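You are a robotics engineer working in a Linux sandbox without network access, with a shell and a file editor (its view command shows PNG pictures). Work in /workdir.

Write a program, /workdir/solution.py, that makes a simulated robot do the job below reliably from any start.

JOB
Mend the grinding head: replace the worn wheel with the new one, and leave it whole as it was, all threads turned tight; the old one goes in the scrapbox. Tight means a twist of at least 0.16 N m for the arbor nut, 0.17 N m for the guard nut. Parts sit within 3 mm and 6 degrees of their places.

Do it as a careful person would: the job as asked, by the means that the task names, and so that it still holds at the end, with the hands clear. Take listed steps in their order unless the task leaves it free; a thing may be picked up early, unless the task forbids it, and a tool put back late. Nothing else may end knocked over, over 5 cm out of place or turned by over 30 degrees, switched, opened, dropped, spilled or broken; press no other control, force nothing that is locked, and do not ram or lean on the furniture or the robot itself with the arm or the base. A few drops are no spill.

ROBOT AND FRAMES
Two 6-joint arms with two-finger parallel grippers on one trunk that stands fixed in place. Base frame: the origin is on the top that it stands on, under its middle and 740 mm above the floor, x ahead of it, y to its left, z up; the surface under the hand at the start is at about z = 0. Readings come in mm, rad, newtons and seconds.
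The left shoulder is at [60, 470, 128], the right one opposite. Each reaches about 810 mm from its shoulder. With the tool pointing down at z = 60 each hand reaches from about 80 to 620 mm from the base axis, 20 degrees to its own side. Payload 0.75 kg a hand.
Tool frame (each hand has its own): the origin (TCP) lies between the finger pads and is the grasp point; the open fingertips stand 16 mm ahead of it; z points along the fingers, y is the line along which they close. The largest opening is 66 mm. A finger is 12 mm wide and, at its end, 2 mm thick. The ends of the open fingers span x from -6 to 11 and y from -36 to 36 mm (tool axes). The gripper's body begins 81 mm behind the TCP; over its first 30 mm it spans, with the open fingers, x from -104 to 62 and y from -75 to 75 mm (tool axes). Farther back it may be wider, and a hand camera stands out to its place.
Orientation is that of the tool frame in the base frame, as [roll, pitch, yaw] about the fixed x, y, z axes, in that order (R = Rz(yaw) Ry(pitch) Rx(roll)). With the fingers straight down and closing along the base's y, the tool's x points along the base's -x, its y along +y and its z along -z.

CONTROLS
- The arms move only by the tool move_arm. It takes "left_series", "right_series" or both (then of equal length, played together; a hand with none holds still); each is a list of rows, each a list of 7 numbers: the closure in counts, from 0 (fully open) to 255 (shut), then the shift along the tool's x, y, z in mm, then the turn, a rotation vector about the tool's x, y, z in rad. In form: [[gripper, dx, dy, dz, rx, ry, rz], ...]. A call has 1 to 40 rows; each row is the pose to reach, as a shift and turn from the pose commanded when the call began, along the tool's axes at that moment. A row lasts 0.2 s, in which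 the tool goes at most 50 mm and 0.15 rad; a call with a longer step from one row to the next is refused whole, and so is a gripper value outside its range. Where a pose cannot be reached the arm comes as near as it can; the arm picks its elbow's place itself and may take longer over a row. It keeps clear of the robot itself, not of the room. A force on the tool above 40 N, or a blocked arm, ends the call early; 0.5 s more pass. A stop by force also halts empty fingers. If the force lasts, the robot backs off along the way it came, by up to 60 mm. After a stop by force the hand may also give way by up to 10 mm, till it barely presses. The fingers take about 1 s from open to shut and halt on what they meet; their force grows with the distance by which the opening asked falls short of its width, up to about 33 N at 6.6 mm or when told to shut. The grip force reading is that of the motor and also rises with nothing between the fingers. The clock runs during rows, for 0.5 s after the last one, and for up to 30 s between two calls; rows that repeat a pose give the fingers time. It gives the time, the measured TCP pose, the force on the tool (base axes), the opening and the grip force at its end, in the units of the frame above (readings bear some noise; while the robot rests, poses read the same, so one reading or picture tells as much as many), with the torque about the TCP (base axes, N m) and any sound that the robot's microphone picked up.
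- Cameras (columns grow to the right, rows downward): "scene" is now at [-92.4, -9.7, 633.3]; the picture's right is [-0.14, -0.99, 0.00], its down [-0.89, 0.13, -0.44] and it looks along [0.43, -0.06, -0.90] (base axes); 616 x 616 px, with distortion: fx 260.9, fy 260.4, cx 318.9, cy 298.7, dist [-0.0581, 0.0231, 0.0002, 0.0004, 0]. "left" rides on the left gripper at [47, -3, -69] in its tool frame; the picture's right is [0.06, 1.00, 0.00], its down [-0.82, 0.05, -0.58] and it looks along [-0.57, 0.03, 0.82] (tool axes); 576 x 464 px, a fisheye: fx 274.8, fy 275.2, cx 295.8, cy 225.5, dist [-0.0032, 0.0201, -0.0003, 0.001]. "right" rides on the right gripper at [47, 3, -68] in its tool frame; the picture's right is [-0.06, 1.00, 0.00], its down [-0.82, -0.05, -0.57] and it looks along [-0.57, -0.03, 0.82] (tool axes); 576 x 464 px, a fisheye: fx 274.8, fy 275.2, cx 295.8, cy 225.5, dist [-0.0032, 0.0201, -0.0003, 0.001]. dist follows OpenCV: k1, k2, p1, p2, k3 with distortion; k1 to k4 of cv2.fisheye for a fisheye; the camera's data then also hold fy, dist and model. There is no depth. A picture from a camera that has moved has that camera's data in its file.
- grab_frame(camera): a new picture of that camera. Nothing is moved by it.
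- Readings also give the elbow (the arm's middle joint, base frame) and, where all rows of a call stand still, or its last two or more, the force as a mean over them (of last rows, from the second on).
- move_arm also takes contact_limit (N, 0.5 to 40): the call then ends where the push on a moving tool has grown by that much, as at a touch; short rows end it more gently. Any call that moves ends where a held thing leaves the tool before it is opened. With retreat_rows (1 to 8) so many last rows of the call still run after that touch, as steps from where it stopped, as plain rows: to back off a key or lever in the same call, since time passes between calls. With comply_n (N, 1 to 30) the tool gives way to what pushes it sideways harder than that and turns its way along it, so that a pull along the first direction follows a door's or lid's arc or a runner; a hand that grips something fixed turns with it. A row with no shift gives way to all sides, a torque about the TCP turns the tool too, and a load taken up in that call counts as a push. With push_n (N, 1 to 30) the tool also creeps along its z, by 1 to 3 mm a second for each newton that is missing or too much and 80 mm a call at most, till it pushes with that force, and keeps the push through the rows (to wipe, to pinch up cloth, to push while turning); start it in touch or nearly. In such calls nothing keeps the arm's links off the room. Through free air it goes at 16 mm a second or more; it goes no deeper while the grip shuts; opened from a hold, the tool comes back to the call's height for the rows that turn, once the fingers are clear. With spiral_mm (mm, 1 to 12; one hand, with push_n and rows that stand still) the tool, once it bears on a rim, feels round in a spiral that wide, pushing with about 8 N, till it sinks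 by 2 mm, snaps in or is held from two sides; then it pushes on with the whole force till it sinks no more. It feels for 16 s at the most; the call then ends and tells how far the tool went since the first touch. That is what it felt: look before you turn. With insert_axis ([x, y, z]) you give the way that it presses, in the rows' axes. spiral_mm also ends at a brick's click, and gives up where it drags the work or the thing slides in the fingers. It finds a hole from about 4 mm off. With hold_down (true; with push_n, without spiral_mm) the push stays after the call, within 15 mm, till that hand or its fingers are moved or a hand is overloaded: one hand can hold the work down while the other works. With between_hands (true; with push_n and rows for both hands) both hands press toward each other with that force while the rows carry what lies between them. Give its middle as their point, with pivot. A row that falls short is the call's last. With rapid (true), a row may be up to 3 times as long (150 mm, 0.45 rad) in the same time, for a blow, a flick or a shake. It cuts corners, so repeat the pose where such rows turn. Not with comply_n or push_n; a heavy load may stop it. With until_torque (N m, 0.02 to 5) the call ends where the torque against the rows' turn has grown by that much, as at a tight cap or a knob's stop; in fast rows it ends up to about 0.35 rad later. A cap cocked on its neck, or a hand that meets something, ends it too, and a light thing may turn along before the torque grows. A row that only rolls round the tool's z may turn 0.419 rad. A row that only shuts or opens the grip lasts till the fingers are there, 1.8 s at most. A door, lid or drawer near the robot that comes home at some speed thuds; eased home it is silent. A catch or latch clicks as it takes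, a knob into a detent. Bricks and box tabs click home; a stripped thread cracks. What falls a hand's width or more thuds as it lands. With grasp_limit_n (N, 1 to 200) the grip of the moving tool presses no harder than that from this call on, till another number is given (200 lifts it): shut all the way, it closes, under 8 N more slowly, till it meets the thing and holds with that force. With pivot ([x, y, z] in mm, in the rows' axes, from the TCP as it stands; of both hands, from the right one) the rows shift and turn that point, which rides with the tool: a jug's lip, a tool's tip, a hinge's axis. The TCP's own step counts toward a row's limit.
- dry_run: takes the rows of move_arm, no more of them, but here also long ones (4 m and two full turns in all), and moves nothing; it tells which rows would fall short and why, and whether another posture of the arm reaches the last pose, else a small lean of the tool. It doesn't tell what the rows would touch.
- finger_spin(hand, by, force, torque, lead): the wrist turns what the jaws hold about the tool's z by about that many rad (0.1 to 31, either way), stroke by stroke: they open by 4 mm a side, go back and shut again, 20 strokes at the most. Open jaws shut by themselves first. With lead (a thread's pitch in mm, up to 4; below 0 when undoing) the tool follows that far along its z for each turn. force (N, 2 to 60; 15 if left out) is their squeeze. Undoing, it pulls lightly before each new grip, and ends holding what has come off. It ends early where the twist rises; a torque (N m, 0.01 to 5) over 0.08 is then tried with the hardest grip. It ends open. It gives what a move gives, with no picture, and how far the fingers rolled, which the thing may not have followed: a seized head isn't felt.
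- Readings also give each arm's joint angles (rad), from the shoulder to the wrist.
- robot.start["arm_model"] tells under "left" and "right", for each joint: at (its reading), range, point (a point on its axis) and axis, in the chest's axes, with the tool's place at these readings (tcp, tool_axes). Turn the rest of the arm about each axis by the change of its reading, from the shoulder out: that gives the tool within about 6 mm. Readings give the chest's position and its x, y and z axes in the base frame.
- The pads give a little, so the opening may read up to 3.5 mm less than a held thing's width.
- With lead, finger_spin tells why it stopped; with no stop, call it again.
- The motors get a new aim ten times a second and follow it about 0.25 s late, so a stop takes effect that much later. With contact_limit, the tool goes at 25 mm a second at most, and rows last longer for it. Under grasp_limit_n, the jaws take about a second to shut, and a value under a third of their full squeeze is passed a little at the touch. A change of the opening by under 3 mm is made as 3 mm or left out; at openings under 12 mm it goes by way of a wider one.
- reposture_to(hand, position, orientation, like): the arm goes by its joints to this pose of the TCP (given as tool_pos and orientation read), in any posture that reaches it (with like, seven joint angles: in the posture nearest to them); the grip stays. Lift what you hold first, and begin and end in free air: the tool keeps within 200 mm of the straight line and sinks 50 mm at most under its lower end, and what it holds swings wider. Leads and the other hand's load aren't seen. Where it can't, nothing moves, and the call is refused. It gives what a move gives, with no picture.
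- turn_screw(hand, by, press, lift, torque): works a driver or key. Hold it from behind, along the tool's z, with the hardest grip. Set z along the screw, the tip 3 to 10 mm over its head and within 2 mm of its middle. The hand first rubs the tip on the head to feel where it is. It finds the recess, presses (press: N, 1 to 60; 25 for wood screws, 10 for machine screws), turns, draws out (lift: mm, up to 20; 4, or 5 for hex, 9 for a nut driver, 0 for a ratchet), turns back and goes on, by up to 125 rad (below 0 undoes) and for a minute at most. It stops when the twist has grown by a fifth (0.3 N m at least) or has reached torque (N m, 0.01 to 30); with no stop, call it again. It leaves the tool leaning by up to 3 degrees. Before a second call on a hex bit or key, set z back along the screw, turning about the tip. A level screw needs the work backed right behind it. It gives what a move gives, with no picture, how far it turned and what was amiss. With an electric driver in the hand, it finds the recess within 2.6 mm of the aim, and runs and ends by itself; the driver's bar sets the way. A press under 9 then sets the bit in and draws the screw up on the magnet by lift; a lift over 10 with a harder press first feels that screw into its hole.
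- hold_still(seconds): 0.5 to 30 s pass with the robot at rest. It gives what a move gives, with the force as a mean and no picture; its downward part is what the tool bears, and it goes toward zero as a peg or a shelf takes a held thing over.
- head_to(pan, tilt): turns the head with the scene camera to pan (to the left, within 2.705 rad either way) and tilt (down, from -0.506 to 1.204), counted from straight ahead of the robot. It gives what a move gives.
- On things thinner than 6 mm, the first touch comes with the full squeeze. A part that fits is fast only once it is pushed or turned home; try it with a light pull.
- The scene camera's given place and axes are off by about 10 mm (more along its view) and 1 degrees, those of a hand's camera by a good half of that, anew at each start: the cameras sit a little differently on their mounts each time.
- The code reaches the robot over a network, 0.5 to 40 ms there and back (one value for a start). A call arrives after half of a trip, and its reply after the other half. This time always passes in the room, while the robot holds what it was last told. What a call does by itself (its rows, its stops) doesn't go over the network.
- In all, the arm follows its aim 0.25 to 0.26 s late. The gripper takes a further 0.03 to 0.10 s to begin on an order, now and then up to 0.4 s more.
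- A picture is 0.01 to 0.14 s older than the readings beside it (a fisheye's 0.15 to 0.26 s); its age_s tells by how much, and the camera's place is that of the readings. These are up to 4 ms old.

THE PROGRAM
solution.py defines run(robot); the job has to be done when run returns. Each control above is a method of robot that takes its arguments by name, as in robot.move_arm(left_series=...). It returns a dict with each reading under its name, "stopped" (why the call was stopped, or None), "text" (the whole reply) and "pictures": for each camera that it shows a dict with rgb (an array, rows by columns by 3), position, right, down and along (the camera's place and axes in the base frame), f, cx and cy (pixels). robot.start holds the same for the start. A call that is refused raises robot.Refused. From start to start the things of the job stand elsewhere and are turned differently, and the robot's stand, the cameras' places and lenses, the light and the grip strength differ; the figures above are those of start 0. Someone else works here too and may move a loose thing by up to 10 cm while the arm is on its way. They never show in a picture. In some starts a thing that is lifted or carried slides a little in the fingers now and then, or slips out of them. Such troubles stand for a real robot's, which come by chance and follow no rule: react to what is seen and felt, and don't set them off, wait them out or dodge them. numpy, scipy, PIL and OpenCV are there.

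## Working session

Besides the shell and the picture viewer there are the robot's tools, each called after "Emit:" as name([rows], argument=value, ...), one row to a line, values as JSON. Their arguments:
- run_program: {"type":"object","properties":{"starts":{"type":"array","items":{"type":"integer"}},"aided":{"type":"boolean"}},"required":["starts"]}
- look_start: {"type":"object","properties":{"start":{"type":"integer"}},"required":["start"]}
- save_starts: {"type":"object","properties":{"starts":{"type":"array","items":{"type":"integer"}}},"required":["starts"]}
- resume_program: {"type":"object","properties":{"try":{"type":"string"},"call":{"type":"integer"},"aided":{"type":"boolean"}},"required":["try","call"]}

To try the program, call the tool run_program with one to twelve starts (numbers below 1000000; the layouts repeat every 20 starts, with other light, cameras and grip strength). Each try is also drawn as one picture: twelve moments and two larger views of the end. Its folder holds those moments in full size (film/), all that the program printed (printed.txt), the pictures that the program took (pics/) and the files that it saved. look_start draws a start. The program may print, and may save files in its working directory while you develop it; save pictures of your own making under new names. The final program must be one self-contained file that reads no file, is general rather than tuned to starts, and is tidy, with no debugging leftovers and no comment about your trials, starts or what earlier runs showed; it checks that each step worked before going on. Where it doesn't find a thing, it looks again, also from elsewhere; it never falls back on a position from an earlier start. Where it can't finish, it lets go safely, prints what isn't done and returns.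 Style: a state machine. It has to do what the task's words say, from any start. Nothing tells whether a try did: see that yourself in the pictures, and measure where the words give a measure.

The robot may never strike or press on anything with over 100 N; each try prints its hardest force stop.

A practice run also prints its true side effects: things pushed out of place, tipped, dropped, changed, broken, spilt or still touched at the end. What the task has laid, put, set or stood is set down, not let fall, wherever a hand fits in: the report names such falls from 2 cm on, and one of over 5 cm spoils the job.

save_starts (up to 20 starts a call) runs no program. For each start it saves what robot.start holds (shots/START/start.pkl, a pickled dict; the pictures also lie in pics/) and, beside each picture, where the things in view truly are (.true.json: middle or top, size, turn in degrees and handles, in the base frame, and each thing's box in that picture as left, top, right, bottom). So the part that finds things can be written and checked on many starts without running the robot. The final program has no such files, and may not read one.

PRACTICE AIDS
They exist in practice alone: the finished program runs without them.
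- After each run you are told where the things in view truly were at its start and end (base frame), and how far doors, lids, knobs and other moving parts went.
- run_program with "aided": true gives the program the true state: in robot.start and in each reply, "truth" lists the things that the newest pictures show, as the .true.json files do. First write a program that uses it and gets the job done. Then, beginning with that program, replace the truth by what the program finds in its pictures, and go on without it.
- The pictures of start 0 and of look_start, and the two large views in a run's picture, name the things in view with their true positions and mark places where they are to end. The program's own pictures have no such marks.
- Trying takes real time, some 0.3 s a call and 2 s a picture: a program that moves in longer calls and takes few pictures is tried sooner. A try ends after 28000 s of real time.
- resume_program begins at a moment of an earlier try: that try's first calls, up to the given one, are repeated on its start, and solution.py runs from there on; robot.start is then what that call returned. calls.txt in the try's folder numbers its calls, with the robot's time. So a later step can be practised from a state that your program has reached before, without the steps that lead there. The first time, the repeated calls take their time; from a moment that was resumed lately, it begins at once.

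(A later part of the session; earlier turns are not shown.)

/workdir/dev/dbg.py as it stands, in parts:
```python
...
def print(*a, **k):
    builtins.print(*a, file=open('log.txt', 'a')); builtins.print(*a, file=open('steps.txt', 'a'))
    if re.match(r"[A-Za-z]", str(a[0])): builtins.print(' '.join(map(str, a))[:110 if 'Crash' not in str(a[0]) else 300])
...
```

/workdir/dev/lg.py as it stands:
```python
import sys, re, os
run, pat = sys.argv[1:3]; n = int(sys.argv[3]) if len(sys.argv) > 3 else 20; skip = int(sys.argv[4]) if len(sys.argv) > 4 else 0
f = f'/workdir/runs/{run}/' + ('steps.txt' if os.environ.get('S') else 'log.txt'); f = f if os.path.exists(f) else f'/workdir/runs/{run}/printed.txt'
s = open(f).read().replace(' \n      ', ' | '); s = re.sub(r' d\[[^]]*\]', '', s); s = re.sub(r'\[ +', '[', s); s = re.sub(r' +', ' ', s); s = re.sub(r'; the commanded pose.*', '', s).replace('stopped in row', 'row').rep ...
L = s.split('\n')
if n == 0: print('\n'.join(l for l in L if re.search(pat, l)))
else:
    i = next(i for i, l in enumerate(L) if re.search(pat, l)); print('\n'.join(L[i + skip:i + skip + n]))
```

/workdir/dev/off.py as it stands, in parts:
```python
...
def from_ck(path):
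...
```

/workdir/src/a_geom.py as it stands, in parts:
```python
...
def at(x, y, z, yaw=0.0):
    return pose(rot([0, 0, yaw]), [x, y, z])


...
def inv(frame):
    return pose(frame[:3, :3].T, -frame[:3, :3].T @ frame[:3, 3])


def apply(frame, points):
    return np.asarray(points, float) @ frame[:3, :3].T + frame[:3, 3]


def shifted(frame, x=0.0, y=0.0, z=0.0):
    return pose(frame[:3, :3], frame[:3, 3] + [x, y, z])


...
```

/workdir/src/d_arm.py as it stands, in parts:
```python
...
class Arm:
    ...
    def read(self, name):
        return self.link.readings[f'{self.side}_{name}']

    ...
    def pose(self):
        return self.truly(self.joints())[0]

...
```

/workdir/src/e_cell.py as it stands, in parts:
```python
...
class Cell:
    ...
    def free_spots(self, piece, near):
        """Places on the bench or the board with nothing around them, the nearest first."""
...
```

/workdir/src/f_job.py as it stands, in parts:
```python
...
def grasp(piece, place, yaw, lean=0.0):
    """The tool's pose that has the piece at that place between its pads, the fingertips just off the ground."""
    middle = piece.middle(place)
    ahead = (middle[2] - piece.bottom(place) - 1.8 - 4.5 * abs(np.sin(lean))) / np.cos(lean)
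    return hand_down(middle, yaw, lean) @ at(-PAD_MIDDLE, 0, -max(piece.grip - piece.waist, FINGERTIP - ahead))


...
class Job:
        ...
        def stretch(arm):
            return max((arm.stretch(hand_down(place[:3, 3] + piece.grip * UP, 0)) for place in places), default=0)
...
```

```bash
cd /workdir; cat src/f_job.py
```

```text
# ---------------------------------------------------------------- the job

PAD_MIDDLE = 2.0
LOWEST_GRIP = 21.5
MOST_LEAN = 0.7
YAWS = np.arange(36) * np.pi / 18
SNUG = 0.11
TIGHT = 0.25
FULL_TWIST = 0.34
ATTEMPTS = 6


def grasp(piece, place, yaw, lean=0.0):
    """The tool's pose that has the piece at that place between its pads, the fingertips just off the ground."""
    middle = piece.middle(place)
    ahead = (middle[2] - piece.bottom(place) - 1.8 - 4.5 * abs(np.sin(lean))) / np.cos(lean)
    return hand_down(middle, yaw, lean) @ at(-PAD_MIDDLE, 0, -max(piece.grip - piece.waist, FINGERTIP - ahead))


def tilt_in(piece, yaw):
    """How far the lying piece is tipped over about the line of fingers that are turned so."""
    return np.arctan2(piece.pose[:3, 2] @ tipped(yaw, 0)[:, 0], piece.pose[2, 2])


def tilt_held(piece):
    """How far the held piece is tipped over when the tool points straight down."""
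    return tilt(DOWN @ piece.pose[:3, :3])


class Job:
    """The state machine. A state's action may be repeated after a trouble: it goes by where its piece is now."""

    def __init__(self, robot):
        self.cell = cell = Cell(robot)
        self.failed_grasps = []
        self.troubles = (Trouble, robot.Refused, np.linalg.LinAlgError)
        self.states = {
            'survey': (cell.survey, None, 'left guard nut off'),
            'left guard nut off': (self.set_aside, cell.left_nut, 'right guard nut off'),
            'right guard nut off': (self.set_aside, cell.right_nut, 'guard off'),
            'guard off': (self.rest_guard, cell.guard, 'arbor nut off'),
            'arbor nut off': (self.set_aside, cell.arbor_nut, 'flange off'),
            'flange off': (self.set_aside, cell.flange, 'worn wheel in the scrapbox'),
            'worn wheel in the scrapbox': (self.scrap, cell.worn_wheel, 'new wheel on'),
            'new wheel on': (self.mount, cell.new_wheel, 'flange on'),
            'flange on': (self.mount, cell.flange, 'arbor nut on'),
            'arbor nut on': (self.mount, cell.arbor_nut, 'guard on'),
            'guard on': (self.mount, cell.guard, 'right guard nut on'),
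            'right guard nut on': (self.mount, cell.right_nut, 'left guard nut on'),
            'left guard nut on': (self.mount, cell.left_nut, 'right guard nut tightened again'),
            # The guard settles under the second nut, and that slackens the first.
            'right guard nut tightened again': (self.mount, cell.right_nut, 'left guard nut tightened again'),
            'left guard nut tightened again': (self.mount, cell.left_nut, 'hands clear'),
            'hands clear': (self.clear_hands, None, 'done')}

    def run(self, state='survey'):
        failures = 0
        while state != 'done':
            action, piece, following = self.states[state]
            try:
                action(piece) if piece else action()
                state, failures = following, 0
            except self.troubles as trouble:
                failures += 1
                print(f'{state}: {trouble}')
                for arm in self.cell.arms:
                    self.attempt(self.back_off, arm)
                if failures == ATTEMPTS:
                    return self.give_up(state)
        print('The new wheel is on, the nuts are tight and the worn wheel is in the scrapbox.')

    def attempt(self, action, *arguments):
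        try:
            action(*arguments)
        except self.troubles as trouble:
            print(trouble)

    def back_off(self, arm):
        """Opens fingers that carry nothing, and raises a hand that is down among the parts."""
        if not arm.load and arm.closure == SHUT:
            arm.grip(arm.read('opening') + 10)
        if arm.pose()[2, 3] < 155:
            arm.lift(min(40, 160 - arm.pose()[2, 3]))

    def give_up(self, state):
        for arm in self.cell.arms:
            if arm.load:
                self.attempt(self.set_aside if arm.load.round else self.rest_guard, arm.load)
            if arm.load:
                self.attempt(self.put_straight_down, arm)
        self.attempt(self.clear_hands)
        states = list(self.states)
        print('Not done:', ', '.join(states[states.index(state):]))

    # ------------------------------------------------------------ states

    def set_aside(self, piece):
        self.park(self.take(piece), [])

    def rest_guard(self, guard):
        cell, rest = self.cell, self.cell.rest
        arm = self.take(guard, shifted(rest.pose @ GUARD_ON_REST, z=70))
        if rest.lost:
            cell.find(rest)
        on_board = inv(cell.board.pose) @ rest.pose
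        place = self.hover_at(arm, cell.board, on_board @ GUARD_ON_REST, 70)
        rest.pose = cell.board.pose @ on_board
        try:
            self.put(arm, place)
        except Trouble:
            rest.lost = guard.holder is not None
            raise

    def scrap(self, wheel):
        cell, inside = self.cell, at(0, 0, BOX_FLOOR)
        if wheel.lost:
            cell.find(wheel)
        if wheel.holder or not self.in_box(wheel):
            arm = self.take(wheel, shifted(cell.box.pose @ inside, z=45))
            self.put(arm, self.hover_at(arm, cell.box, inside, 45))

    def in_box(self, wheel):
        middle = apply(inv(self.cell.box.pose), wheel.middle(wheel.pose))
        return is_upright(wheel.pose) and np.abs(middle[:2]).max() < 35 and middle[2] < 20

    def mount(self, piece):
        if piece.lost:
            self.cell.find(piece)
        if not piece.seated or piece.pose[2, 3] > piece.landing()[2, 3] + 3:
            self.slide_on(self.take(piece, piece.over_seat()))
        if piece.pitch:
            self.tighten(piece)

    def clear_hands(self):
        for arm in self.cell.arms:
            self.cell.travel(arm, self.cell.home(arm))

    # ------------------------------------------------------------ taking

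    def able(self, piece, *places):
        """The arms that have the piece at all these places with ease, the best first; at least that one."""
        def stretch(arm):
            return max((arm.stretch(hand_down(place[:3, 3] + piece.grip * UP, 0)) for place in places), default=0)
        best, other = sorted(self.cell.arms, key=stretch)
        return [best, other] if stretch(other) < (EASY_REACH if piece.round else REACH) else [best]

    def take(self, piece, *goals):
        """Gets the piece upright into a hand that also reaches the goals, by way of the bench if need be.

        Gives that arm.
        """
        cell = self.cell
        for _ in range(16):
            finishers = self.able(piece, *goals)
            if piece.lost:
                cell.find(piece)
            elif piece.holder in finishers and abs(tilt_held(piece)) < 0.3:
                return piece.holder
            elif piece.holder:
                self.park(piece.holder, [] if piece.holder in finishers else finishers)
            elif piece.seated and piece.pitch:
                self.unscrew(self.able(piece, piece.over_seat())[0], piece)
            else:
                origin = shifted(piece.pose, z=self.hover(piece))
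                starters = self.able(piece, origin)
                direct = [arm for arm in self.able(piece, origin, *goals) if arm in starters and arm in finishers]
                self.pick(piece, *self.choose_grasp(piece, list(dict.fromkeys(direct + starters + cell.arms))))
        raise Trouble(f'the {piece.name} could not be taken')

    def hover(self, piece):
        """How far the hand rises from its grip to have the piece clear of where it stood."""
        if piece.seated:
            return max(piece.over_seat()[2, 3] - piece.pose[2, 3], 5)
        return piece.top + 20 if piece.round else 70

    def approach(self, piece):
        """How far from its grip the hand stops to look at the piece."""
        return max(self.hover(piece), piece.top + FINGERTIP + 8 - piece.grip)

    def choose_grasp(self, piece, arms):
        """The arm, the tool's pose and the opening for the straightest grip that has room, by choice a new one."""
        level = piece.round and is_level(piece.pose)
        yaws = YAWS if level else heading(piece.pose) + np.array([0, np.pi][:1 + piece.round])
        groups = {}
        for lean in np.linspace(-MOST_LEAN, MOST_LEAN, 9) if piece.round and not piece.seated else [0]:
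            for yaw in yaws:
                tool = grasp(piece, piece.pose, yaw, lean)
                failures = sum(norm(difference(tool, other) * [1, 1, 1, 40, 40, 40]) < 16 for other in self.failed_grasps)
                groups.setdefault((failures, round(abs(wrap(tilt_in(piece, yaw) - lean)), 1)), []).append(tool)
        for rank in sorted(groups):
            for arm in arms:
                for opening in (min(piece.width + 16, FULL_OPENING), piece.width + 6):
                    tool = self.cell.best_tool(arm, groups[rank], opening, self.approach(piece), [piece])
                    if tool is not None:
                        return arm, tool, opening
        piece.lost = True
        raise Trouble(f'no hand can get at the {piece.name}')

    def pick(self, piece, arm, tool, opening):
        """Takes the piece; returns without it if it turns out to be somewhere else."""
        cell, yaw, lean = self.cell, heading(tool), tilt(tool[:3, :3] @ DOWN)
        self.failed_grasps.append(tool)
        cell.ready(arm)
        arm.grip(opening)
        cell.travel(arm, backed(tool, self.approach(piece)))
        for distance in (7, 0):
            before = piece.pose
            if not cell.look(arm, piece) and not piece.seated:
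                piece.lost = True
                return
            if apart(before, piece.pose) > 15:
                return
            if not (piece.round and is_level(piece.pose)):
                yaw += wrap(2 * (heading(piece.pose) - yaw)) / 2
            tool = grasp(piece, piece.pose, yaw, lean)
            if distance:
                arm.settle(backed(tool, self.approach(piece)), within=1.5)
            arm.move(backed(tool, distance), stride=6.0)
        arm.settle(tool, within=0.9)
        height = self.hover(piece)
        self.close_on(arm, piece)
        self.hold(arm, piece)
        self.failed_grasps.clear()
        self.draw_up(arm, height)

    def close_on(self, arm, piece):
        if not -4 < arm.grip() - piece.width < 2.5:
            arm.grip(piece.width + 10)
            piece.lost = not piece.seated
            raise Trouble(f'the fingers did not close on the {piece.name}')

    def hold(self, arm, piece):
        tool = arm.pose()
        yaw = heading(tool if piece.round else piece.pose)
        piece.pose = inv(tool) @ pose(tipped(yaw, tilt_in(piece, yaw)), piece.pose[:3, 3])
        piece.pose[1, 3] = 0
        piece.holder, piece.seated, piece.gripped, arm.load = arm, False, piece.pose, piece

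    def draw_up(self, arm, height):
        """Lifts the held piece straight up until it truly is that much higher, whether or not it slides in the fingers."""
        piece = arm.load
        wanted = (arm.pose() @ piece.pose)[2, 3] + height
        for _ in range(4):
            short = wanted - (arm.pose() @ piece.pose)[2, 3]
            if short < 1.5:
                return
            arm.lift(short)
            self.cell.look(arm)
        raise Trouble(f'the {piece.name} does not come up')

    # ------------------------------------------------------------ putting

    def park(self, arm, takers):
        """Sets the held piece down nearby, where one of the takers can get at it, and as upright as the hand can lean.

        One that would only fall back on its head is set down upside down.
        """
        cell, piece, held = self.cell, arm.load, tilt_held(arm.load)
        lean = np.clip(-held, -MOST_LEAN, MOST_LEAN)
        if abs(held + lean) > 1.95:
            lean = np.clip(wrap(np.pi - held), -MOST_LEAN, MOST_LEAN)
        height, points = piece.top + 20, cell.obstacles()

        def has_room(taker, spot):
            tools = [grasp(piece, at(*spot), yaw) for yaw in YAWS[::2]]
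            if taker.stretch(shifted(tools[0], z=height)) > EASY_REACH - 0.01:
                return False
            tool = cell.best_tool(taker, tools, FULL_OPENING, height)
            return tool is not None and cell.room(tool, FULL_OPENING, points) > 12

        for spot in cell.free_spots(piece, arm.pose()):
            place = piece.laid(tipped(0, held + lean), spot)
            if all(has_room(taker, spot) for taker in [arm, *takers[:1]]) and self.tool_at(arm, place, height) is not None:
                self.bring(arm, place, height)
                cell.look(arm)
                return self.put(arm, place)
        raise Trouble(f'there is no free place for the {piece.name}')

    def tool_at(self, arm, place, height):
        piece = arm.load
        tools = [spun(place, yaw) @ inv(piece.pose) for yaw in (YAWS if piece.round else [0])]
        return self.cell.best_tool(arm, tools, piece.width + 9, height)

    def bring(self, arm, place, height):
        """Takes the held piece to that height over the place."""
        tool = self.tool_at(arm, place, height)
        if tool is None:
            raise Trouble(f'there is no room for the hand to set the {arm.load.name} down')
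        self.cell.travel(arm, shifted(tool, z=height))

    def hover_at(self, arm, holder, inside, height):
        """Brings the held piece over its place on the holder, wherever that now stands; gives the place."""
        for _ in range(4):
            before = holder.pose
            self.bring(arm, holder.pose @ inside, height)
            if not self.cell.look(arm, holder):
                self.cell.find(holder)
            elif apart(before, holder.pose) < 10:
                return at(*(holder.pose @ inside)[:3, 3], heading(holder.pose @ inside))
        raise Trouble(f'the {holder.name} was not found under the hand')

    def line_up(self, arm, place, height, within):
        """Sets the held piece straight over the place by its pose in the fingers; gives the tool's pose at the place."""
        if arm.load.round:
            place = spun(place, heading(arm.pose() @ arm.load.pose) - heading(place))
        tool = place @ inv(arm.load.pose)
        arm.settle(shifted(tool, z=height), within)
        return tool

    def put(self, arm, place):
        """Lowers the held piece onto the place under it. One that is let go tipped over has to be looked for anew."""
        piece = arm.load
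        over = arm.lower(self.line_up(arm, place, (arm.pose() @ piece.pose)[2, 3] - place[2, 3], 1.2))
        if abs(over) > 5 and is_upright(place):
            arm.lift(self.hover(piece) - over)
            raise Trouble(f'the {piece.name} does not come to rest where it should')
        self.let_go(arm, place[2, 3])
        piece.lost = not is_upright(place) or not self.cell.look(arm, piece)
        if piece.lost and is_upright(place):
            raise Trouble(f'the {piece.name} is not where it was set down')

    def put_straight_down(self, arm):
        arm.lower(shifted(arm.pose(), z=-(arm.pose() @ arm.load.pose)[2, 3]))
        self.let_go(arm, (arm.pose() @ arm.load.pose)[2, 3])

    def let_go(self, arm, level):
        piece = arm.load
        place = arm.pose() @ piece.pose
        piece.move_to(at(*place[:2, 3], level, heading(place)) if is_upright(place) else place)
        piece.holder, arm.load = None, None
        arm.grip(piece.width + 8)
        arm.lift(apply(piece.pose, piece.cloud)[:, 2].max() + FINGERTIP + 8 - arm.pose()[2, 3])

    def slide_on(self, arm):
        """Slides the held piece over its pin, trying around the aim if it catches."""
        cell, piece = self.cell, arm.load
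        place = piece.landing()
        height = piece.over_seat()[2, 3] - place[2, 3]
        self.bring(arm, place, height + 2)
        cell.look(arm)
        self.line_up(arm, place, height, 1.0)
        for attempt in range(9):
            cell.look(arm)
            aside = 1.2 * (attempt > 1) * rot([0, 0, 2.4 * attempt])[:2, 0]
            tool = self.line_up(arm, shifted(place, *aside), height - 1, 0.5)
            over = arm.lower(tool, guided=tool[2, 3] + height - 10)
            if over < 2.5:
                break
            arm.lift(height - over + 1)
        else:
            raise Trouble(f'the {piece.name} does not go on')
        self.let_go(arm, place[2, 3])
        piece.seated, piece.pose = True, place
        if not cell.look(arm, piece) or norm(difference(piece.pose, place)[:3]) > 2.5:
            piece.lost = True
            raise Trouble(f'the {piece.name} does not sit right')
        piece.pose = place

    # ------------------------------------------------------------ threads

    def at_nut(self, arm, nut, wrist):
        """The tool's pose for turning the nut at its present height."""
        height = max(nut.pose[2, 3] + nut.grip, nut.seat[2, 3] + LOWEST_GRIP)
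        return hand_down([*nut.seat[:2, 3], height], arm.bearing(nut.seat) - wrist)

    def straddle(self, arm, nut, wrist):
        """Sets the open fingers round the nut, with the wrist wound up for a whole stroke."""
        cell, over = self.cell, self.at_nut(arm, nut, wrist)
        over[2, 3] = nut.landing()[2, 3] + nut.top + FINGERTIP + 6
        arm.grip(nut.width + 16)
        cell.travel(arm, over)
        if not cell.look(arm, nut) or not nut.seated:
            nut.lost = True
            raise Trouble(f'the {nut.name} is not seen on its thread')
        arm.settle(over, within=1.5)
        arm.move(shifted(self.at_nut(arm, nut, wrist), z=2), stride=5.0)
        cell.look(arm, nut)
        arm.settle(self.at_nut(arm, nut, wrist))

    def turn(self, arm, nut, angle, **options):
        """Turns the gripped nut, following its thread. Gives whether a limit on the torque ended that."""
        before = arm.wrist(arm.pose())
        resisted = arm.roll(angle, nut.pitch * angle / (2 * np.pi), **options)
        height = nut.pose[2, 3] - nut.pitch * (arm.wrist(arm.pose()) - before) / (2 * np.pi)
        nut.pose = at(*nut.seat[:2, 3], np.clip(height, nut.seat[2, 3], nut.landing()[2, 3]))
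        return resisted

    def wind_back(self, arm, nut, wrist):
        """Turns the open fingers back for the next stroke, with their tips clear of what lies under the nut."""
        arm.aim_fingers(nut.width + 9)
        level = self.at_nut(arm, nut, arm.wrist(arm.pose()))
        if arm.pose()[2, 3] < nut.seat[2, 3] + LOWEST_GRIP - 0.5:
            arm.move(level)
        arm.roll(wrist - arm.wrist(arm.pose()))
        arm.settle(self.at_nut(arm, nut, wrist), within=1.3, tries=3)

    def unscrew(self, arm, nut):
        self.cell.ready(arm)
        self.straddle(arm, nut, WRIST_RANGE)
        for _ in range(12):
            self.close_on(arm, nut)
            self.turn(arm, nut, -2 * WRIST_RANGE)
            if nut.pose[2, 3] >= nut.landing()[2, 3]:
                before = arm.pose()
                arm.move(before)
                arm.move(shifted(before, z=5), stride=3.0, pressing=True)
                rise = arm.pose()[2, 3] - before[2, 3]
                if rise > 2.5 and arm.read('contact_force')[2] > -6:
                    nut.pose = shifted(nut.pose, z=rise)
                    self.hold(arm, nut)
                    return self.draw_up(arm, nut.over_seat()[2, 3] - nut.landing()[2, 3] - rise)
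                arm.move(before)
            self.wind_back(arm, nut, WRIST_RANGE)
        raise Trouble(f'the {nut.name} does not come off')

    def run_down(self, arm, nut):
        """Turns the gripped nut down, stroke by stroke, until it resists."""
        for stroke in range(12):
            if stroke < 2:
                arm.roll(0.0, sink=1.0)
            if self.turn(arm, nut, WRIST_RANGE - arm.wrist(arm.pose()), step=0.25, until_torque=SNUG):
                return
            self.wind_back(arm, nut, -WRIST_RANGE)
            self.close_on(arm, nut)
        raise Trouble(f'the {nut.name} does not go down')

    def pull_up(self, arm, nut):
        """Turns the gripped nut in small steps until the twist is full, the fingers slip, or it proves to be loose.

        Gives the highest twist that two readings in a row have shown.
        """
        twists = [0.0]
        while len(twists) < 20 and arm.wrist(arm.pose()) < WRIST_RANGE + 0.1:
            arm.roll(0.05)
            twists.append(abs(arm.read('torque')[2]))
            loose = len(twists) > 6 and max(twists) < SNUG
            slipping = max(twists) > TIGHT and len(twists) - np.argmax(twists) > 3 or apart(arm.pose(), nut.seat) > 3
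            if min(twists[-2:]) >= FULL_TWIST or loose or slipping:
                break
        return max(map(min, zip(twists, twists[1:])), default=0.0)

    def tighten(self, nut):
        """Screws the nut down until it has held the twist in two grips."""
        arm = self.able(nut, nut.over_seat())[0]
        self.straddle(arm, nut, -WRIST_RANGE)
        self.close_on(arm, nut)
        loose, held = nut.pose[2, 3] > nut.seat[2, 3] + 2.5, 0
        for _ in range(12):
            if loose:
                self.run_down(arm, nut)
            twist_held = self.pull_up(arm, nut)
            loose, held = twist_held < SNUG, held + (twist_held >= TIGHT)
            if held == 2:
                break
            self.wind_back(arm, nut, -WRIST_RANGE)
            self.close_on(arm, nut)
        else:
            raise Trouble(f'the {nut.name} does not get tight')
        arm.grip(nut.width + 9)
        arm.lift(nut.top + 8)
        if self.cell.look(arm, nut) and nut.pose[2, 3] > nut.seat[2, 3] + 2.5:
            self.unscrew(arm, nut)
            raise Trouble(f'the {nut.name} was jammed on its thread')
        nut.pose = nut.seat


def run(robot):
    Job(robot).run()
```

```bash
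cd /workdir; cat dev/dbg.py dev/x8.py dev/off.py dev/v.sh
```

```text
import pickle, time, traceback, functools
np.set_printoptions(precision=1, suppress=True, linewidth=220)
COUNT = [0]; CALLS = [0]; DEG = np.array([1, 1, 1, 57.3, 57.3, 57.3]); JOB = []; T0 = time.time()
def overlay(view, fit, name, s=2):
    im = cv2.resize(np.clip(view.image, 0, 255).astype(np.uint8)[..., ::-1], None, fx=s, fy=s, interpolation=cv2.INTER_CUBIC)
    if fit is not None and hasattr(fit, 'marks'):
        for p, o, w in zip(*fit.marks):
            cv2.circle(im, tuple(int(v) for v in (p + 0.5) * s * 16 - 8), 16, (0, 255, 0) if abs(o) < 1.3 and w > 0.3 else (255, 255, 0) if w > 0.3 else (255, 0, 255), -1, cv2.LINE_AA, 4)
    COUNT[0] += 1
    cv2.imwrite(f'v{COUNT[0]:03d}.jpg', im, [cv2.IMWRITE_JPEG_QUALITY, 85])
    return COUNT[0]
LAST = {}
import builtins, glob, os, re
def print(*a, **k):
    builtins.print(*a, file=open('log.txt', 'a')); builtins.print(*a, file=open('steps.txt', 'a'))
    if re.match(r"[A-Za-z]", str(a[0])): builtins.print(' '.join(map(str, a))[:110 if 'Crash' not in str(a[0]) else 300])
_call = Link.call
def _logged(self, control, **arguments):
    reply = _call(self, control, **arguments); CALLS[0] += 1
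    if control == 'grab_frame': LAST['pic'] = dict(reply['pictures'][arguments['camera']]); LAST['truth'] = reply.get('truth')
    if control != 'grab_frame' and JOB:
        for a in JOB[0].cell.arms:
            rows = arguments.get(a.side + '_series')
            if rows or arguments.get('hand') == a.side:
                T = a.pose(); extra = {k: v for k, v in arguments.items() if 'series' not in k}
                builtins.print(f"    c{CALLS[0]} t{reply['t']} {len(rows or [])}r {np.round(rows[-1], 2).tolist() if rows else control} {extra or ''} -> {a.side[0].upper()}{T[:3, 3]} w{a.wrist(T):.2f} tilt{np.degrees(slant(T)):.1f} F{a.read('contact_force')} M{a.read('torque')[2]} o{a.read('opening')} g{a.read('gripper_force')}", reply.get('sound') or '', file=open('steps.txt', 'a'))
                if not rows or re.search('sound|hear|click|thud|crack', reply['text']): builtins.print('      TEXT', reply['text'].replace('\n', '; '), file=open('steps.txt', 'a'))
    if reply.get('stopped'): print('   STOPPED', CALLS[0], reply['stopped'][:150])
    return reply
Link.call = _logged
def say(a):
    T = a.pose(); return f"{a.side[0].upper()}{T[:3, 3]} yaw{np.degrees(heading(T)):.0f} tilt{np.degrees(slant(T)):.1f} F{a.read('contact_force')} o{a.read('opening')}"
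def short(p): return ''.join(w[:2] for w in p.name.split())
def true_of(cell, part):
    tr = LAST.get('truth'); g = [t for t in (getattr(cell, 'truth0', None) or []) if t['name'] == 'wheel guard']
    if not tr or not g: return ''
    key = {'guard': 'wheel guard', 'flange': 'outer flange', 'board': 'guard board'}.get(part.name, part.name.replace('left ', '').replace('right ', ''))
    here = (part.holder.pose() @ part.pose if part.holder else part.pose)
    c = [(np.array(t['centre']) - [*g[0]['centre'][:2], 0], t) for t in tr if t['name'] == key and 'centre' in t]
    if not c: return ''
    lo, hi = part.cloud.min(0), part.cloud.max(0); mid = apply(here, (lo + hi) / 2)
    c, t = min(c, key=lambda x: norm(x[0] - mid)); return f" true-est{c - mid} tilt{t.get('tilt')}"
_fit = Fit.__init__; _edges = View.find_edges
def find_edges(self, pixels, *a):
    r = _edges(self, pixels, *a); LAST['marks'] = (pixels, *r); return r
View.find_edges = find_edges
def fit_init(self, view, poses, shown, *a, **k):
    LAST['marks'] = None
    _fit(self, view, poses, shown, *a, **k)
    if LAST['marks'] is not None: self.marks = LAST['marks']
    if len(shown) == 1 and list(shown)[0].holder: LAST.setdefault('held', []).append(self)
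Fit.__init__ = fit_init
_adopt = Sight.adopt
def adopt(sight, fit, ok):
    _adopt(sight, fit, ok); view, arm, part, self = sight.view, sight.arm, sight.part, JOB[0].cell; p = arm.load
    hf = min(LAST['held'], key=lambda f: norm(difference(arm.mount @ f.poses[p], p.pose))) if LAST.get('held') and p else None
    LAST['held'] = []
    if hf is not None and hasattr(hf, 'marks') and hasattr(fit, 'marks'): fit.marks = [np.concatenate(x) for x in zip(fit.marks, hf.marks)]
    n = overlay(view, fit, '')
    anchors = sight.anchors
    def show(p):
        T = pose(DOWN, [0, 0, 0]) @ p.pose if p.holder else p.pose
        return f"{p.pose[:3, 3]} h{np.degrees(heading(T)):.0f} t{np.degrees(tilt(T)):.0f}"
    print(f'  look{n} c{CALLS[0]} {say(arm)} d{fit.shift * DEG} anch{fit.share(*anchors):.2f}/{sum(fit.expected[p] for p in anchors)}', *[f'\n      {short(p)} {f.found.get(p)}/{f.expected.get(p)} {show(p)}{true_of(self, p)}' for p, f in ((part, fit), (arm.load, hf)) if p is not None and p.pose is not None and f is not None], '' if ok or part is None else 'NOT OK')
    pickle.dump(dict(pic=LAST['pic'], truth=LAST.get('truth'), truth0=getattr(self, 'truth0', None), tool=arm.pose(), side=arm.side, sought=[part.name] if part else [], seated=[p.name for p in self.parts if p.seated], camera=fit.camera, guess=view.camera, spread=sight.spread, mount=arm.mount, opening=arm.read('opening'), held=arm.load and arm.load.name, gripped=arm.load and arm.load.gripped, base=self.base, poses={p.name: (fit.camera @ fit.poses[p] if p.holder else fit.poses[p]) for p in fit.poses}), open(f'v{n:03d}.pkl', 'wb'))
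Sight.adopt = adopt
def slant(T): return np.arccos(min(1, abs(T[2, 2])))
_pull = Job.pull_up
def pull_up(self, arm, nut):
    c = CALLS[0]; r = _pull(self, arm, nut); print(f'   pull_up {nut.name} {r:.2f} in {CALLS[0] - c}'); return r
Job.pull_up = pull_up
_rec = Cell.recognise
def recognise(self, view, part, *a, **k):
    ok = _rec(self, view, part, *a, **k); print('  recognise', part.name, ok, None if part.pose is None else untwist(part.pose) * DEG, true_of(self, part) if ok else ''); return ok
Cell.recognise = recognise
_lower = Arm.lower
def lower(self, *a, **k):
    c = CALLS[0]; trace = []; mv = self.move
    def move(*a, **k):
        mv(*a, **k); trace.append(f"{self.pose()[2, 3]:.1f}:{self.read('contact_force')[2]:.0f}")
    self.move = move
    try: r = _lower(self, *a, **k)
    finally: del self.move
    print(f'  lower over {r:.1f}', ' '.join(trace), say(self)); return r
Arm.lower = lower
def snapshot(job):
    c = job.cell; idx = lambda p: None if p is None else c.parts.index(p)
    return dict(readings={k: v for k, v in c.link.readings.items() if k not in ('pictures', 'text')}, base=c.base, scene_mount=c.scene_mount, truth0=getattr(c, 'truth0', None), count=COUNT[0], calls=CALLS[0], arms=[{k: (idx(v) if k == 'load' else v) for k, v in a.__dict__.items() if k != 'link'} for a in c.arms],
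                parts=[{k: (v and c.arms.index(v) + 1 if k == 'holder' else v) for k, v in p.__dict__.items() if k in ('pose', 'holder', 'seated', 'lost', 'gripped')} for p in c.parts])
def restore(job, d):
    c = job.cell; c.base = d['base']; c.scene_mount = d.get('scene_mount', np.eye(4)); c.truth0 = d['truth0']; COUNT[0] = d['count']; CALLS[0] = d['calls']
    for a, k in zip(c.arms, d['arms']): a.__dict__.update(k); a.load = None if k['load'] is None else c.parts[k['load']]
    for p, k in zip(c.parts, d['parts']): p.__dict__.update(k); p.holder = c.arms[k['holder'] - 1] if k['holder'] else None
def run(robot):
    state = 'survey'
    resumed = robot.start['t'] > 0
    if resumed:
        cks = [pickle.load(open(f, 'rb')) for f in glob.glob(f'/workdir/runs/{RESUME}*/ck*.pkl')]
        d = min(cks, key=lambda d: sum(norm(np.array(d['readings'][k]) - robot.start[k]) for k in ('left_tool_pos', 'right_tool_pos')) + 0.1 * abs(d['readings']['t'] - robot.start['t']))
        robot.start.setdefault('arm_model', d['arm_model'])
    job = Job(robot); job.cell.truth0 = robot.start.get('truth'); JOB.append(job)
    if resumed: restore(job, d); state = d['state']
    def wrapped(name, action):
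        def act(*a):
            print(f"== {name} c{CALLS[0]} t{job.cell.link.readings['t']} real{time.time() - T0:.0f} cpu{time.process_time():.0f}")
            pickle.dump(dict(snapshot(job), state=name, arm_model=robot.start['arm_model']), open(f'ck{CALLS[0]}.pkl', 'wb'))
            if name in UNTIL.split(','): raise KeyboardInterrupt
            return action(*a)
        return act
    job.states = {k: (wrapped(k, v[0]), *v[1:]) for k, v in job.states.items()}
    try: job.run(state)
    except KeyboardInterrupt: pass
    except Exception: print(' ' + traceback.format_exc()); print('Crash ' + traceback.format_exc()[-260:].replace('\n', ' '))
    print(f"END c{CALLS[0]} real{time.time() - T0:.0f}")

# drop practice: DROPS = {state: count}; the piece is let fall on purpose near the head, and has to be got back
_take = Job.take; SEENAS = []; RNG = []
def drop(job, arm, piece):
    cell = job.cell
    if not RNG: RNG.append(np.random.default_rng(int(abs(cell.base[0, 3] * 1e4)) % 100000))
    rng = RNG[0]
    for _ in range(300):
        angle, far = rng.uniform(0, 2 * np.pi), rng.uniform(piece.width / 2 + 12, 120)
        if np.cos(angle) > -0.2: continue
        place = shifted(piece.over_seat(), far * np.cos(angle), far * np.sin(angle), 3)
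        tool = job.tool_at(arm, place, 1)
        if tool is not None and cell.room(shifted(tool, z=-15), 40, cell.obstacles(), piece) > 2: break
    cell.travel(arm, tool)
    piece.pose, piece.holder, piece.lost, arm.load = arm.pose() @ piece.pose, None, True, None
    arm.aim_fingers(FULL_OPENING)
    arm.send([[0, 0, 0, 0, 0, 0, 0]] + [[0, 3 * k * rng.choice([-1, 1]) * 0, 0, 0, 0, 0, 0] for k in range(3)])
    SEENAS.clear(); print(f' DROP {piece.name} at {piece.pose[:3, 3]} c{CALLS[0]}')
def take(self, piece, *goals):
    arm = _take(self, piece, *goals)
    while DROPS.get(piece.name, 0) > 0:
        DROPS[piece.name] -= 1
        drop(self, arm, piece); c = CALLS[0]
        arm = _take(self, piece, *goals)
        print(f'GOT {short(piece)} in {CALLS[0] - c} {SEENAS} {true_of(self.cell, piece)[-7:]}')
    return arm
Job.take = take
_examine = Cell.examine
def examine(self, piece):
    ok = _examine(self, piece)
    SEENAS.append(round(np.degrees(abs(tilt(piece.pose)))) if ok else '?'); print(f' Examined {ok} {piece.middle(piece.pose)} h{np.degrees(heading(piece.pose)):.0f} t{np.degrees(tilt(piece.pose)):.0f}{true_of(self, piece)}'); return ok
Cell.examine = examine
_choose = Job.choose_grasp
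def choose_grasp(self, piece, arms):
    arm, tool, opening = _choose(self, piece, arms)
    print(f'  grasp {arm.side} h{np.degrees(heading(tool)):.0f} lean{np.degrees(tilt(tool[:3, :3] @ DOWN)):.0f} w{arm.wrist(tool):.1f} o{opening}'); return arm, tool, opening
Job.choose_grasp = choose_grasp
"""offline cell from a checkpoint"""
import glob, pickle, sys, time
exec(''.join(open(f).read() for f in sorted(glob.glob('/workdir/src/[a-z]_*.py'))))
np.set_printoptions(precision=2, suppress=True, linewidth=200)
class Fake:
    Refused = KeyError
    def __init__(s, start): s.start = start
def from_ck(path):
    d = pickle.load(open(path, 'rb')); st = pickle.load(open('/workdir/shots/0/start.pkl', 'rb')); st['arm_model'] = d['arm_model']; st.update(d.get('readings', {}))
    job = Job(Fake(st)); c = job.cell; c.base = d['base']
    for a, k in zip(c.arms, d['arms']):
        a.__dict__.update(k); a.load = None if k['load'] is None else c.parts[k['load']]
        if 'readings' not in d: a.joints = (lambda j: lambda: j)(a.seen_at.copy())
    for p, k in zip(c.parts, d['parts']): p.__dict__.update(k); p.holder = c.arms[k['holder'] - 1] if k['holder'] else None
    return job, c

def from_look(path):
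    """a cell whose next look gives the saved picture"""
    d = pickle.load(open(path, 'rb')); st = pickle.load(open('/workdir/shots/0/start.pkl', 'rb'))
    robot = Fake(st); robot.grab_frame = lambda camera: {'pictures': {camera: d['pic']}}
    job = Job(robot); c = job.cell; c.base = d['base']; arm = c.arms[d['side'] == 'right']
    st[arm.side + '_opening'] = d['opening']; arm.mount = d['mount']; arm.corrected = True
    arm.pose = lambda: d['guess'] @ inv(d['mount']); arm.camera_spread = lambda: d['spread']; arm.learn = lambda fit: None
    for p in c.parts:
        p.seated = p.name in d['seated']; p.lost = p.name not in d['poses']
        if p.name in d['poses']: p.pose = d['poses'][p.name]
        if p.name == d['held']: p.holder, arm.load, p.gripped = arm, p, d['gripped']; p.pose = inv(d['tool']) @ p.pose
    part = next((p for p in c.parts if p.name in d['sought']), None)
    return d, c, arm, part
#!/bin/bash
# v.sh RUN pattern N [skip]: compact log view
python3 /workdir/dev/lg.py "$@" | grep -v "STOPPED.*torque" | sed 's/anch\([0-9.]*\)\/[0-9]* /a\1 /; s/, 0.0\b//g; s/{.until_torque.: 0.11}/UT/; s/ t[0-9][0-9.]* / /; s/ g[0-9.]* *$//; s/ tilt0 *$//; s/\.\([] ]\)/\1/g' | cut -c1-${W:-210}
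```

```bash
cd /workdir; for s in 0 2 3 4 7 9 13 16 17 19; do echo "#### $s"; grep -E "^[A-Za-z]|^ DROP|^ Examined" runs/024_start$s/log.txt | cut -c1-170 | tail -14; done; cat dev/lg.py
```

```text
#### 0
left guard nut off: the left guard nut slipped out of the fingers
 Examined True [ -6.2 148.7  22.5] h-83 t86 true-est[ 0.6 -1.6 -0.4] tilt90
 Examined True [  7.8 166.   23.9] h-85 t52 true-est[ 0.4 -1.3 -0.1] tilt52
 Examined True [ 15.5 174.3  21.1] h-0 t-0 true-est[ 0.5 -0.3  0.8] tilt0
 DROP right guard nut at [-58.5 -64.6 134.5] c214
 Examined False [52.  19.5 26.2] h0 t89 true-est[-36.  153.5  -7.1] tilt0
right guard nut off: the right guard nut is nowhere in view
right guard nut off: the right guard nut is nowhere in view
right guard nut off: the right guard nut is nowhere in view
right guard nut off: the right guard nut is nowhere in view
right guard nut off: the right guard nut is nowhere in view
right guard nut off: the right guard nut is nowhere in view
Not done: right guard nut off, guard off, arbor nut off, flange off, worn wheel in the scrapbox, new wheel on, flange on, arbor nut on, guard on, right guard nut on, left
END c359 real2456
#### 2
 Examined False [-65.5  -1.8  16. ] h-177 t52 true-est[-2.4  1.7  2.4] tilt140
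 Examined False [-62.2   4.1   5.4] h52 t180 true-est[-2.7 -4.1  6.8] tilt140
arbor nut off: the arbor nut is nowhere in view
 Examined False [-63.4   0.2  12.5] h0 t-0 true-est[-1.7 -0.2  7.2] tilt140
 Examined False [-65.4  -2.   16.2] h-177 t51 true-est[-2.4  1.8  2.3] tilt140
 Examined False [-63.6   5.3  14.9] h-86 t90 true-est[-1.2 -9.1  1.2] tilt140
arbor nut off: the arbor nut is nowhere in view
 Examined False [-65.3  -1.7  16.1] h-177 t50 true-est[-2.5  1.6  2.4] tilt140
 Examined False [-63.5  -0.2  13.4] h-147 t61 true-est[-4.2 -1.6  4.5] tilt140
arbor nut off: the arbor nut is nowhere in view
 Examined True [-63.7  -0.3  13.3] h-152 t61 true-est[-4.1 -1.2  4.6] tilt140
arbor nut off: no hand can get at the arbor nut
Not done: arbor nut off, flange off, worn wheel in the scrapbox, new wheel on, flange on, arbor nut on, guard on, right guard nut on, left guard nut on, right guard nut t
END c479 real2776
#### 3
arbor nut off: the arbor nut is nowhere in view
 Examined False [ 221.2 -219.6   15.9] h-1 t53 true-est[-425.3  222.5   -5.6] tilt0
 Examined False [ 222.9 -236.3   15.7] h1 t55 true-est[-426.8  239.4   -5.4] tilt0
arbor nut off: the arbor nut is nowhere in view
 Examined False [ 66.4 -26.4  16.5] h-3 t82 true-est[-269.7   29.2   -7.9] tilt0
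 Examined False [ 223.3 -244.3   15.3] h-0 t56 true-est[-427.2  247.3   -5.1] tilt0
 Examined False [ 66.1 -57.9  16.4] h0 t83 true-est[-269.4   60.9   -7.8] tilt0
arbor nut off: the arbor nut is nowhere in view
 Examined False [-69.5  87.3  15.1] h-90 t90 true-est[-137.5  -88.1   -7. ] tilt0
 Examined False [ 66.5 -18.6  16.5] h1 t82 true-est[-269.8   21.6   -7.9] tilt0
 Examined False [ 223.6 -242.1   15.8] h4 t53 true-est[-427.6  245.3   -5.5] tilt0
arbor nut off: the arbor nut is nowhere in view
Not done: arbor nut off, flange off, worn wheel in the scrapbox, new wheel on, flange on, arbor nut on, guard on, right guard nut on, left guard nut on, right guard nut t
END c692 real3223
#### 4
 Examined False [ 42.4 -95.5  13.7] h89 t53
 Examined False [ 80.3 282.1  21.1] h-179 t96
 Examined False [ 79.5 216.1  20.7] h-180 t97
right guard nut off: the right guard nut is nowhere in view
 Examined False [ 86.2 286.5  23. ] h4 t86
 Examined False [ 83.4 283.   22.5] h1 t59
 Examined False [  12.6 -600.1   14.1] h-93 t50
right guard nut off: the right guard nut is nowhere in view
 Examined False [  12.2 -599.9   13.9] h-91 t51
 Examined False [ 79.5 281.5  20.8] h-179 t97
 Examined False [-42.3 105.5  12.5] h-90 t60
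right guard nut off: the right guard nut is nowhere in view
Not done: right guard nut off, guard off, arbor nut off, flange off, worn wheel in the scrapbox, new wheel on, flange on, arbor nut on, guard on, right guard nut on, left
END c429 real2891
#### 7
 Examined False [ 78.6 289.3  21.2] h-179 t95 true-est[-175.6 -211.3  -12.5] tilt0
 Examined False [ -3.4 101.2  26.6] h-90 t57 true-est[-90.6 -25.7 -15.9] tilt0
 Examined False [ 77.6 272.3  20.6] h-178 t97 true-est[-174.5 -194.4  -11.9] tilt0
right guard nut off: the right guard nut is nowhere in view
 Examined False [ 76.3 286.8  20.7] h-178 t97 true-est[-173.2 -208.9  -12.1] tilt0
 Examined False [ 78.6 211.   21.4] h-178 t94 true-est[-175.5 -133.1  -12.6] tilt0
 Examined False [-43.7 105.8  12.5] h-91 t60 true-est[-50.3 -30.3  -2. ] tilt0
 Examined False [ 77.8 273.2  20.3] h-178 t97 true-est[-174.7 -195.3  -11.7] tilt0
 Examined False [48.  62.9 25.6] h-180 t91 true-est[-144.9   15.   -16.7] tilt0
right guard nut off: the right guard nut is nowhere in view
 Examined False [ 78.2 278.1  20.2] h-178 t99 true-est[-175.1 -200.2  -11.7] tilt0
right guard nut off: the right guard nut is nowhere in view
Not done: right guard nut off, guard off, arbor nut off, flange off, worn wheel in the scrapbox, new wheel on, flange on, arbor nut on, guard on, right guard nut on, left
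END c404 real2893
#### 9
 Examined True [-110.3  -29.5   11. ] h-0 t-0 true-est[ 0.3 -0.5  1. ] tilt0
GOT rigunu in 32 ['?', 0] ] tilt0
 DROP arbor nut at [-59.2 -71.9  98.5] c237
arbor nut off: the arbor nut is nowhere in view
arbor nut off: the arbor nut is nowhere in view
 Examined False [ 65.5 -29.   16.3] h-3 t84
arbor nut off: the arbor nut is nowhere in view
arbor nut off: the arbor nut is nowhere in view
arbor nut off: the arbor nut is nowhere in view
 Examined False [ 192.3 -121.1   15.5] h-4 t55
 Examined False [ 65.5 -28.3  16. ] h-3 t85
arbor nut off: the arbor nut is nowhere in view
Not done: arbor nut off, flange off, worn wheel in the scrapbox, new wheel on, flange on, arbor nut on, guard on, right guard nut on, left guard nut on, right guard nut t
END c415 real2481
#### 13
worn wheel in the scrapbox: there is no free place for the worn wheel
worn wheel in the scrapbox: there is no free place for the worn wheel
worn wheel in the scrapbox: there is no free place for the worn wheel
worn wheel in the scrapbox: there is no free place for the worn wheel
worn wheel in the scrapbox: there is no free place for the worn wheel
worn wheel in the scrapbox: there is no free place for the worn wheel
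 DROP worn wheel at [-81.2   3.1  98.4] c712
 Examined False [129.4  66.4  19.5] h-1 t40 true-est[-240.5   -5.4    2.6] tilt151
 Examined False [-326.9 -329.5   27.8] h0 t88 true-est[215.9 390.5  -5.8] tilt151
 Examined False [-327.  -199.1   27.9] h-0 t88 true-est[216.  260.1  -5.8] tilt151
the right hand finds no free way
the right hand finds no free way
Not done: worn wheel in the scrapbox, new wheel on, flange on, arbor nut on, guard on, right guard nut on, left guard nut on, right guard nut tightened again, left guard 
END c743 real3242
#### 16
 Examined True [ -61.1 -136.7    5.3] h37 t180
right guard nut off: no hand can get at the right guard nut
 Examined True [ -61.  -136.6    5.1] h53 t180
right guard nut off: no hand can get at the right guard nut
 Examined True [ -61.3 -136.8    5.4] h51 t180
right guard nut off: no hand can get at the right guard nut
 Examined True [ -60.9 -136.5    4.9] h41 t180
right guard nut off: no hand can get at the right guard nut
 Examined True [ -61.1 -136.7    5.3] h55 t180
right guard nut off: no hand can get at the right guard nut
 Examined True [ -61.1 -136.3    4.8] h38 t180
right guard nut off: no hand can get at the right guard nut
Not done: right guard nut off, guard off, arbor nut off, flange off, worn wheel in the scrapbox, new wheel on, flange on, arbor nut on, guard on, right guard nut on, left
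END c179 real1144
#### 17
GOT fl in 23 [0] ] tilt0
worn wheel in the scrapbox: there is no free place for the worn wheel
worn wheel in the scrapbox: there is no free place for the worn wheel
worn wheel in the scrapbox: there is no free place for the worn wheel
worn wheel in the scrapbox: there is no free place for the worn wheel
worn wheel in the scrapbox: there is no free place for the worn wheel
worn wheel in the scrapbox: there is no free place for the worn wheel
 DROP worn wheel at [-51.5 -34.8  99.9] c474
 Examined False [-327.9  112.3   27.8] h1 t89 true-est[ 194.9 -154.3  -11.7] tilt165
 Examined False [-131.1  -44.2   10. ] h0 t-0 true-est[-2.   2.2  6. ] tilt165
 Examined False [-326.4 -327.    27.9] h1 t88 true-est[193.4 285.  -11.8] tilt165
the worn wheel is nowhere in view
Not done: worn wheel in the scrapbox, new wheel on, flange on, arbor nut on, guard on, right guard nut on, left guard nut on, right guard nut tightened again, left guard 
END c533 real1980
#### 19
 Examined False [ 37.1 -93.3  18.7] h0 t-0 true-est[-82.1 108.3  12.3] tilt90
flange off: the flange is nowhere in view
 Examined False [-36.6 -93.1  31.4] h90 t94 true-est[ -8.4 108.1  -0.4] tilt90
 Examined False [47.1 48.1 31.2] h-175 t95 true-est[-92.1 -33.1  -0.2] tilt90
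 Examined False [-55.5 -86.8  31.4] h-179 t94 true-est[ 10.5 101.8  -0.4] tilt90
 Examined False [ 47.3 -68.7  31.7] h176 t90 true-est[-92.3  83.7  -0.7] tilt90
 Examined False [-54.7 -68.6  31.5] h179 t94 true-est[ 9.7 83.6 -0.5] tilt90
 Examined False [ 37.2 -93.4  18.7] h0 t-0 true-est[-82.2 108.4  12.3] tilt90
 Examined False [ -61.4 -192.1   18.2] h-107 t93 true-est[ 16.4 207.1  12.8] tilt90
 Examined False [ 36.5 -30.3  18.7] h0 t-0
 Examined False [-54.5  47.3  31.2] h-180 t94 true-est[  9.5 -32.3  -0.2] tilt90
flange off: the flange is nowhere in view
Not done: flange off, worn wheel in the scrapbox, new wheel on, flange on, arbor nut on, guard on, right guard nut on, left guard nut on, right guard nut tightened again,
END c897 real3843
import sys, re, os
run, pat = sys.argv[1:3]; n = int(sys.argv[3]) if len(sys.argv) > 3 else 20; skip = int(sys.argv[4]) if len(sys.argv) > 4 else 0
f = f'/workdir/runs/{run}/' + ('steps.txt' if os.environ.get('S') else 'log.txt'); f = f if os.path.exists(f) else f'/workdir/runs/{run}/printed.txt'
s = open(f).read().replace(' \n      ', ' | '); s = re.sub(r' d\[[^]]*\]', '', s); s = re.sub(r'\[ +', '[', s); s = re.sub(r' +', ' ', s); s = re.sub(r'; the commanded pose.*', '', s).replace('stopped in row', 'row').replace(' ]', ']').replace('true-est', 'te').replace('-0. ', '0 ').replace(' 0. ', ' 0 ')
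L = s.split('\n')
if n == 0: print('\n'.join(l for l in L if re.search(pat, l)))
else:
    i = next(i for i, l in enumerate(L) if re.search(pat, l)); print('\n'.join(L[i + skip:i + skip + n]))
```

```bash
cd /workdir; ls runs/024_start17/ck*; ls runs/024_start13/ck*; grep "^==" runs/024_start17/log.txt | tail -8; cat > dev/t20.py <<'E'
exec(open('/workdir/dev/off.py').read())
import sys
job, c = from_ck(sys.argv[1])
S = 1.1
im = np.full((int(620*S), int(900*S), 3), 255, np.uint8)
def px(p): q = apply(inv(c.base), p); return (int((450 - q[1])*S), int((560 - q[0])*S))
for p in c.parts:
    if p.pose is None: continue
    T = p.holder.pose() @ p.pose if p.holder else p.pose
    print(p.name, apply(inv(c.base), T[:3, 3]), p.lost)
    for q in apply(T, p.cloud): cv2.circle(im, px(q), 1, (0, 0, 0), -1)
piece = c.worn_wheel
for s in c.free_spots(piece, np.eye(4)):
    st = [a.stretch(shifted(grasp(piece, at(*s), 0), z=40)) for a in c.arms]
    cv2.circle(im, px(s), 3, (0, 160, 0) if max(st) < 0.962 else (0, 0, 255) if max(st) < 0.985 else (200, 200, 200), -1)
cv2.imwrite('/workdir/view/a.png', im)
E
python3 dev/t20.py runs/024_start17/$(ls -t runs/024_start17 | grep ^ck | sed -n 3p)
```

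```text
runs/024_start17/ck0.pkl
runs/024_start17/ck198.pkl
runs/024_start17/ck235.pkl
runs/024_start17/ck395.pkl
runs/024_start17/ck453.pkl
runs/024_start17/ck471.pkl
runs/024_start17/ck472.pkl
runs/024_start17/ck7.pkl
runs/024_start17/ck70.pkl
runs/024_start13/ck0.pkl
runs/024_start13/ck185.pkl
runs/024_start13/ck222.pkl
runs/024_start13/ck411.pkl
runs/024_start13/ck499.pkl
runs/024_start13/ck534.pkl
runs/024_start13/ck606.pkl
runs/024_start13/ck657.pkl
runs/024_start13/ck69.pkl
runs/024_start13/ck697.pkl
runs/024_start13/ck7.pkl
runs/024_start13/ck709.pkl
runs/024_start13/ck710.pkl
== arbor nut off c235 t501.4 real763 cpu94
== flange off c395 t838.1 real1215 cpu143
== worn wheel in the scrapbox c453 t946.3 real1376 cpu165
== worn wheel in the scrapbox c471 t974.2 real1425 cpu171
== worn wheel in the scrapbox c472 t978.5 real1439 cpu174
== worn wheel in the scrapbox c472 t978.5 real1449 cpu177
== worn wheel in the scrapbox c472 t978.5 real1461 cpu181
== worn wheel in the scrapbox c472 t978.5 real1477 cpu184
grinding head [234.75  75.17   0.  ] False
left guard nut [139.2  148.78  -0.02] False
right guard nut [139.74 -29.23  -0.01] False
guard [318.57 326.46  74.34] False
arbor nut [125.08 -89.68  -0.1 ] False
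flange [124.34  59.9    0.16] False
worn wheel [234.75  75.17  45.  ] False
new wheel [319.55  11.24  -0.  ] False
scrapbox [ 260.37 -215.4     0.02] False
board [280.28 326.29  -0.2 ] False
guard rest [320.29 326.56   9.77] False
leaflet [409.32 -54.82   0.  ] False
trunk [-0.  0.  0.] False
```

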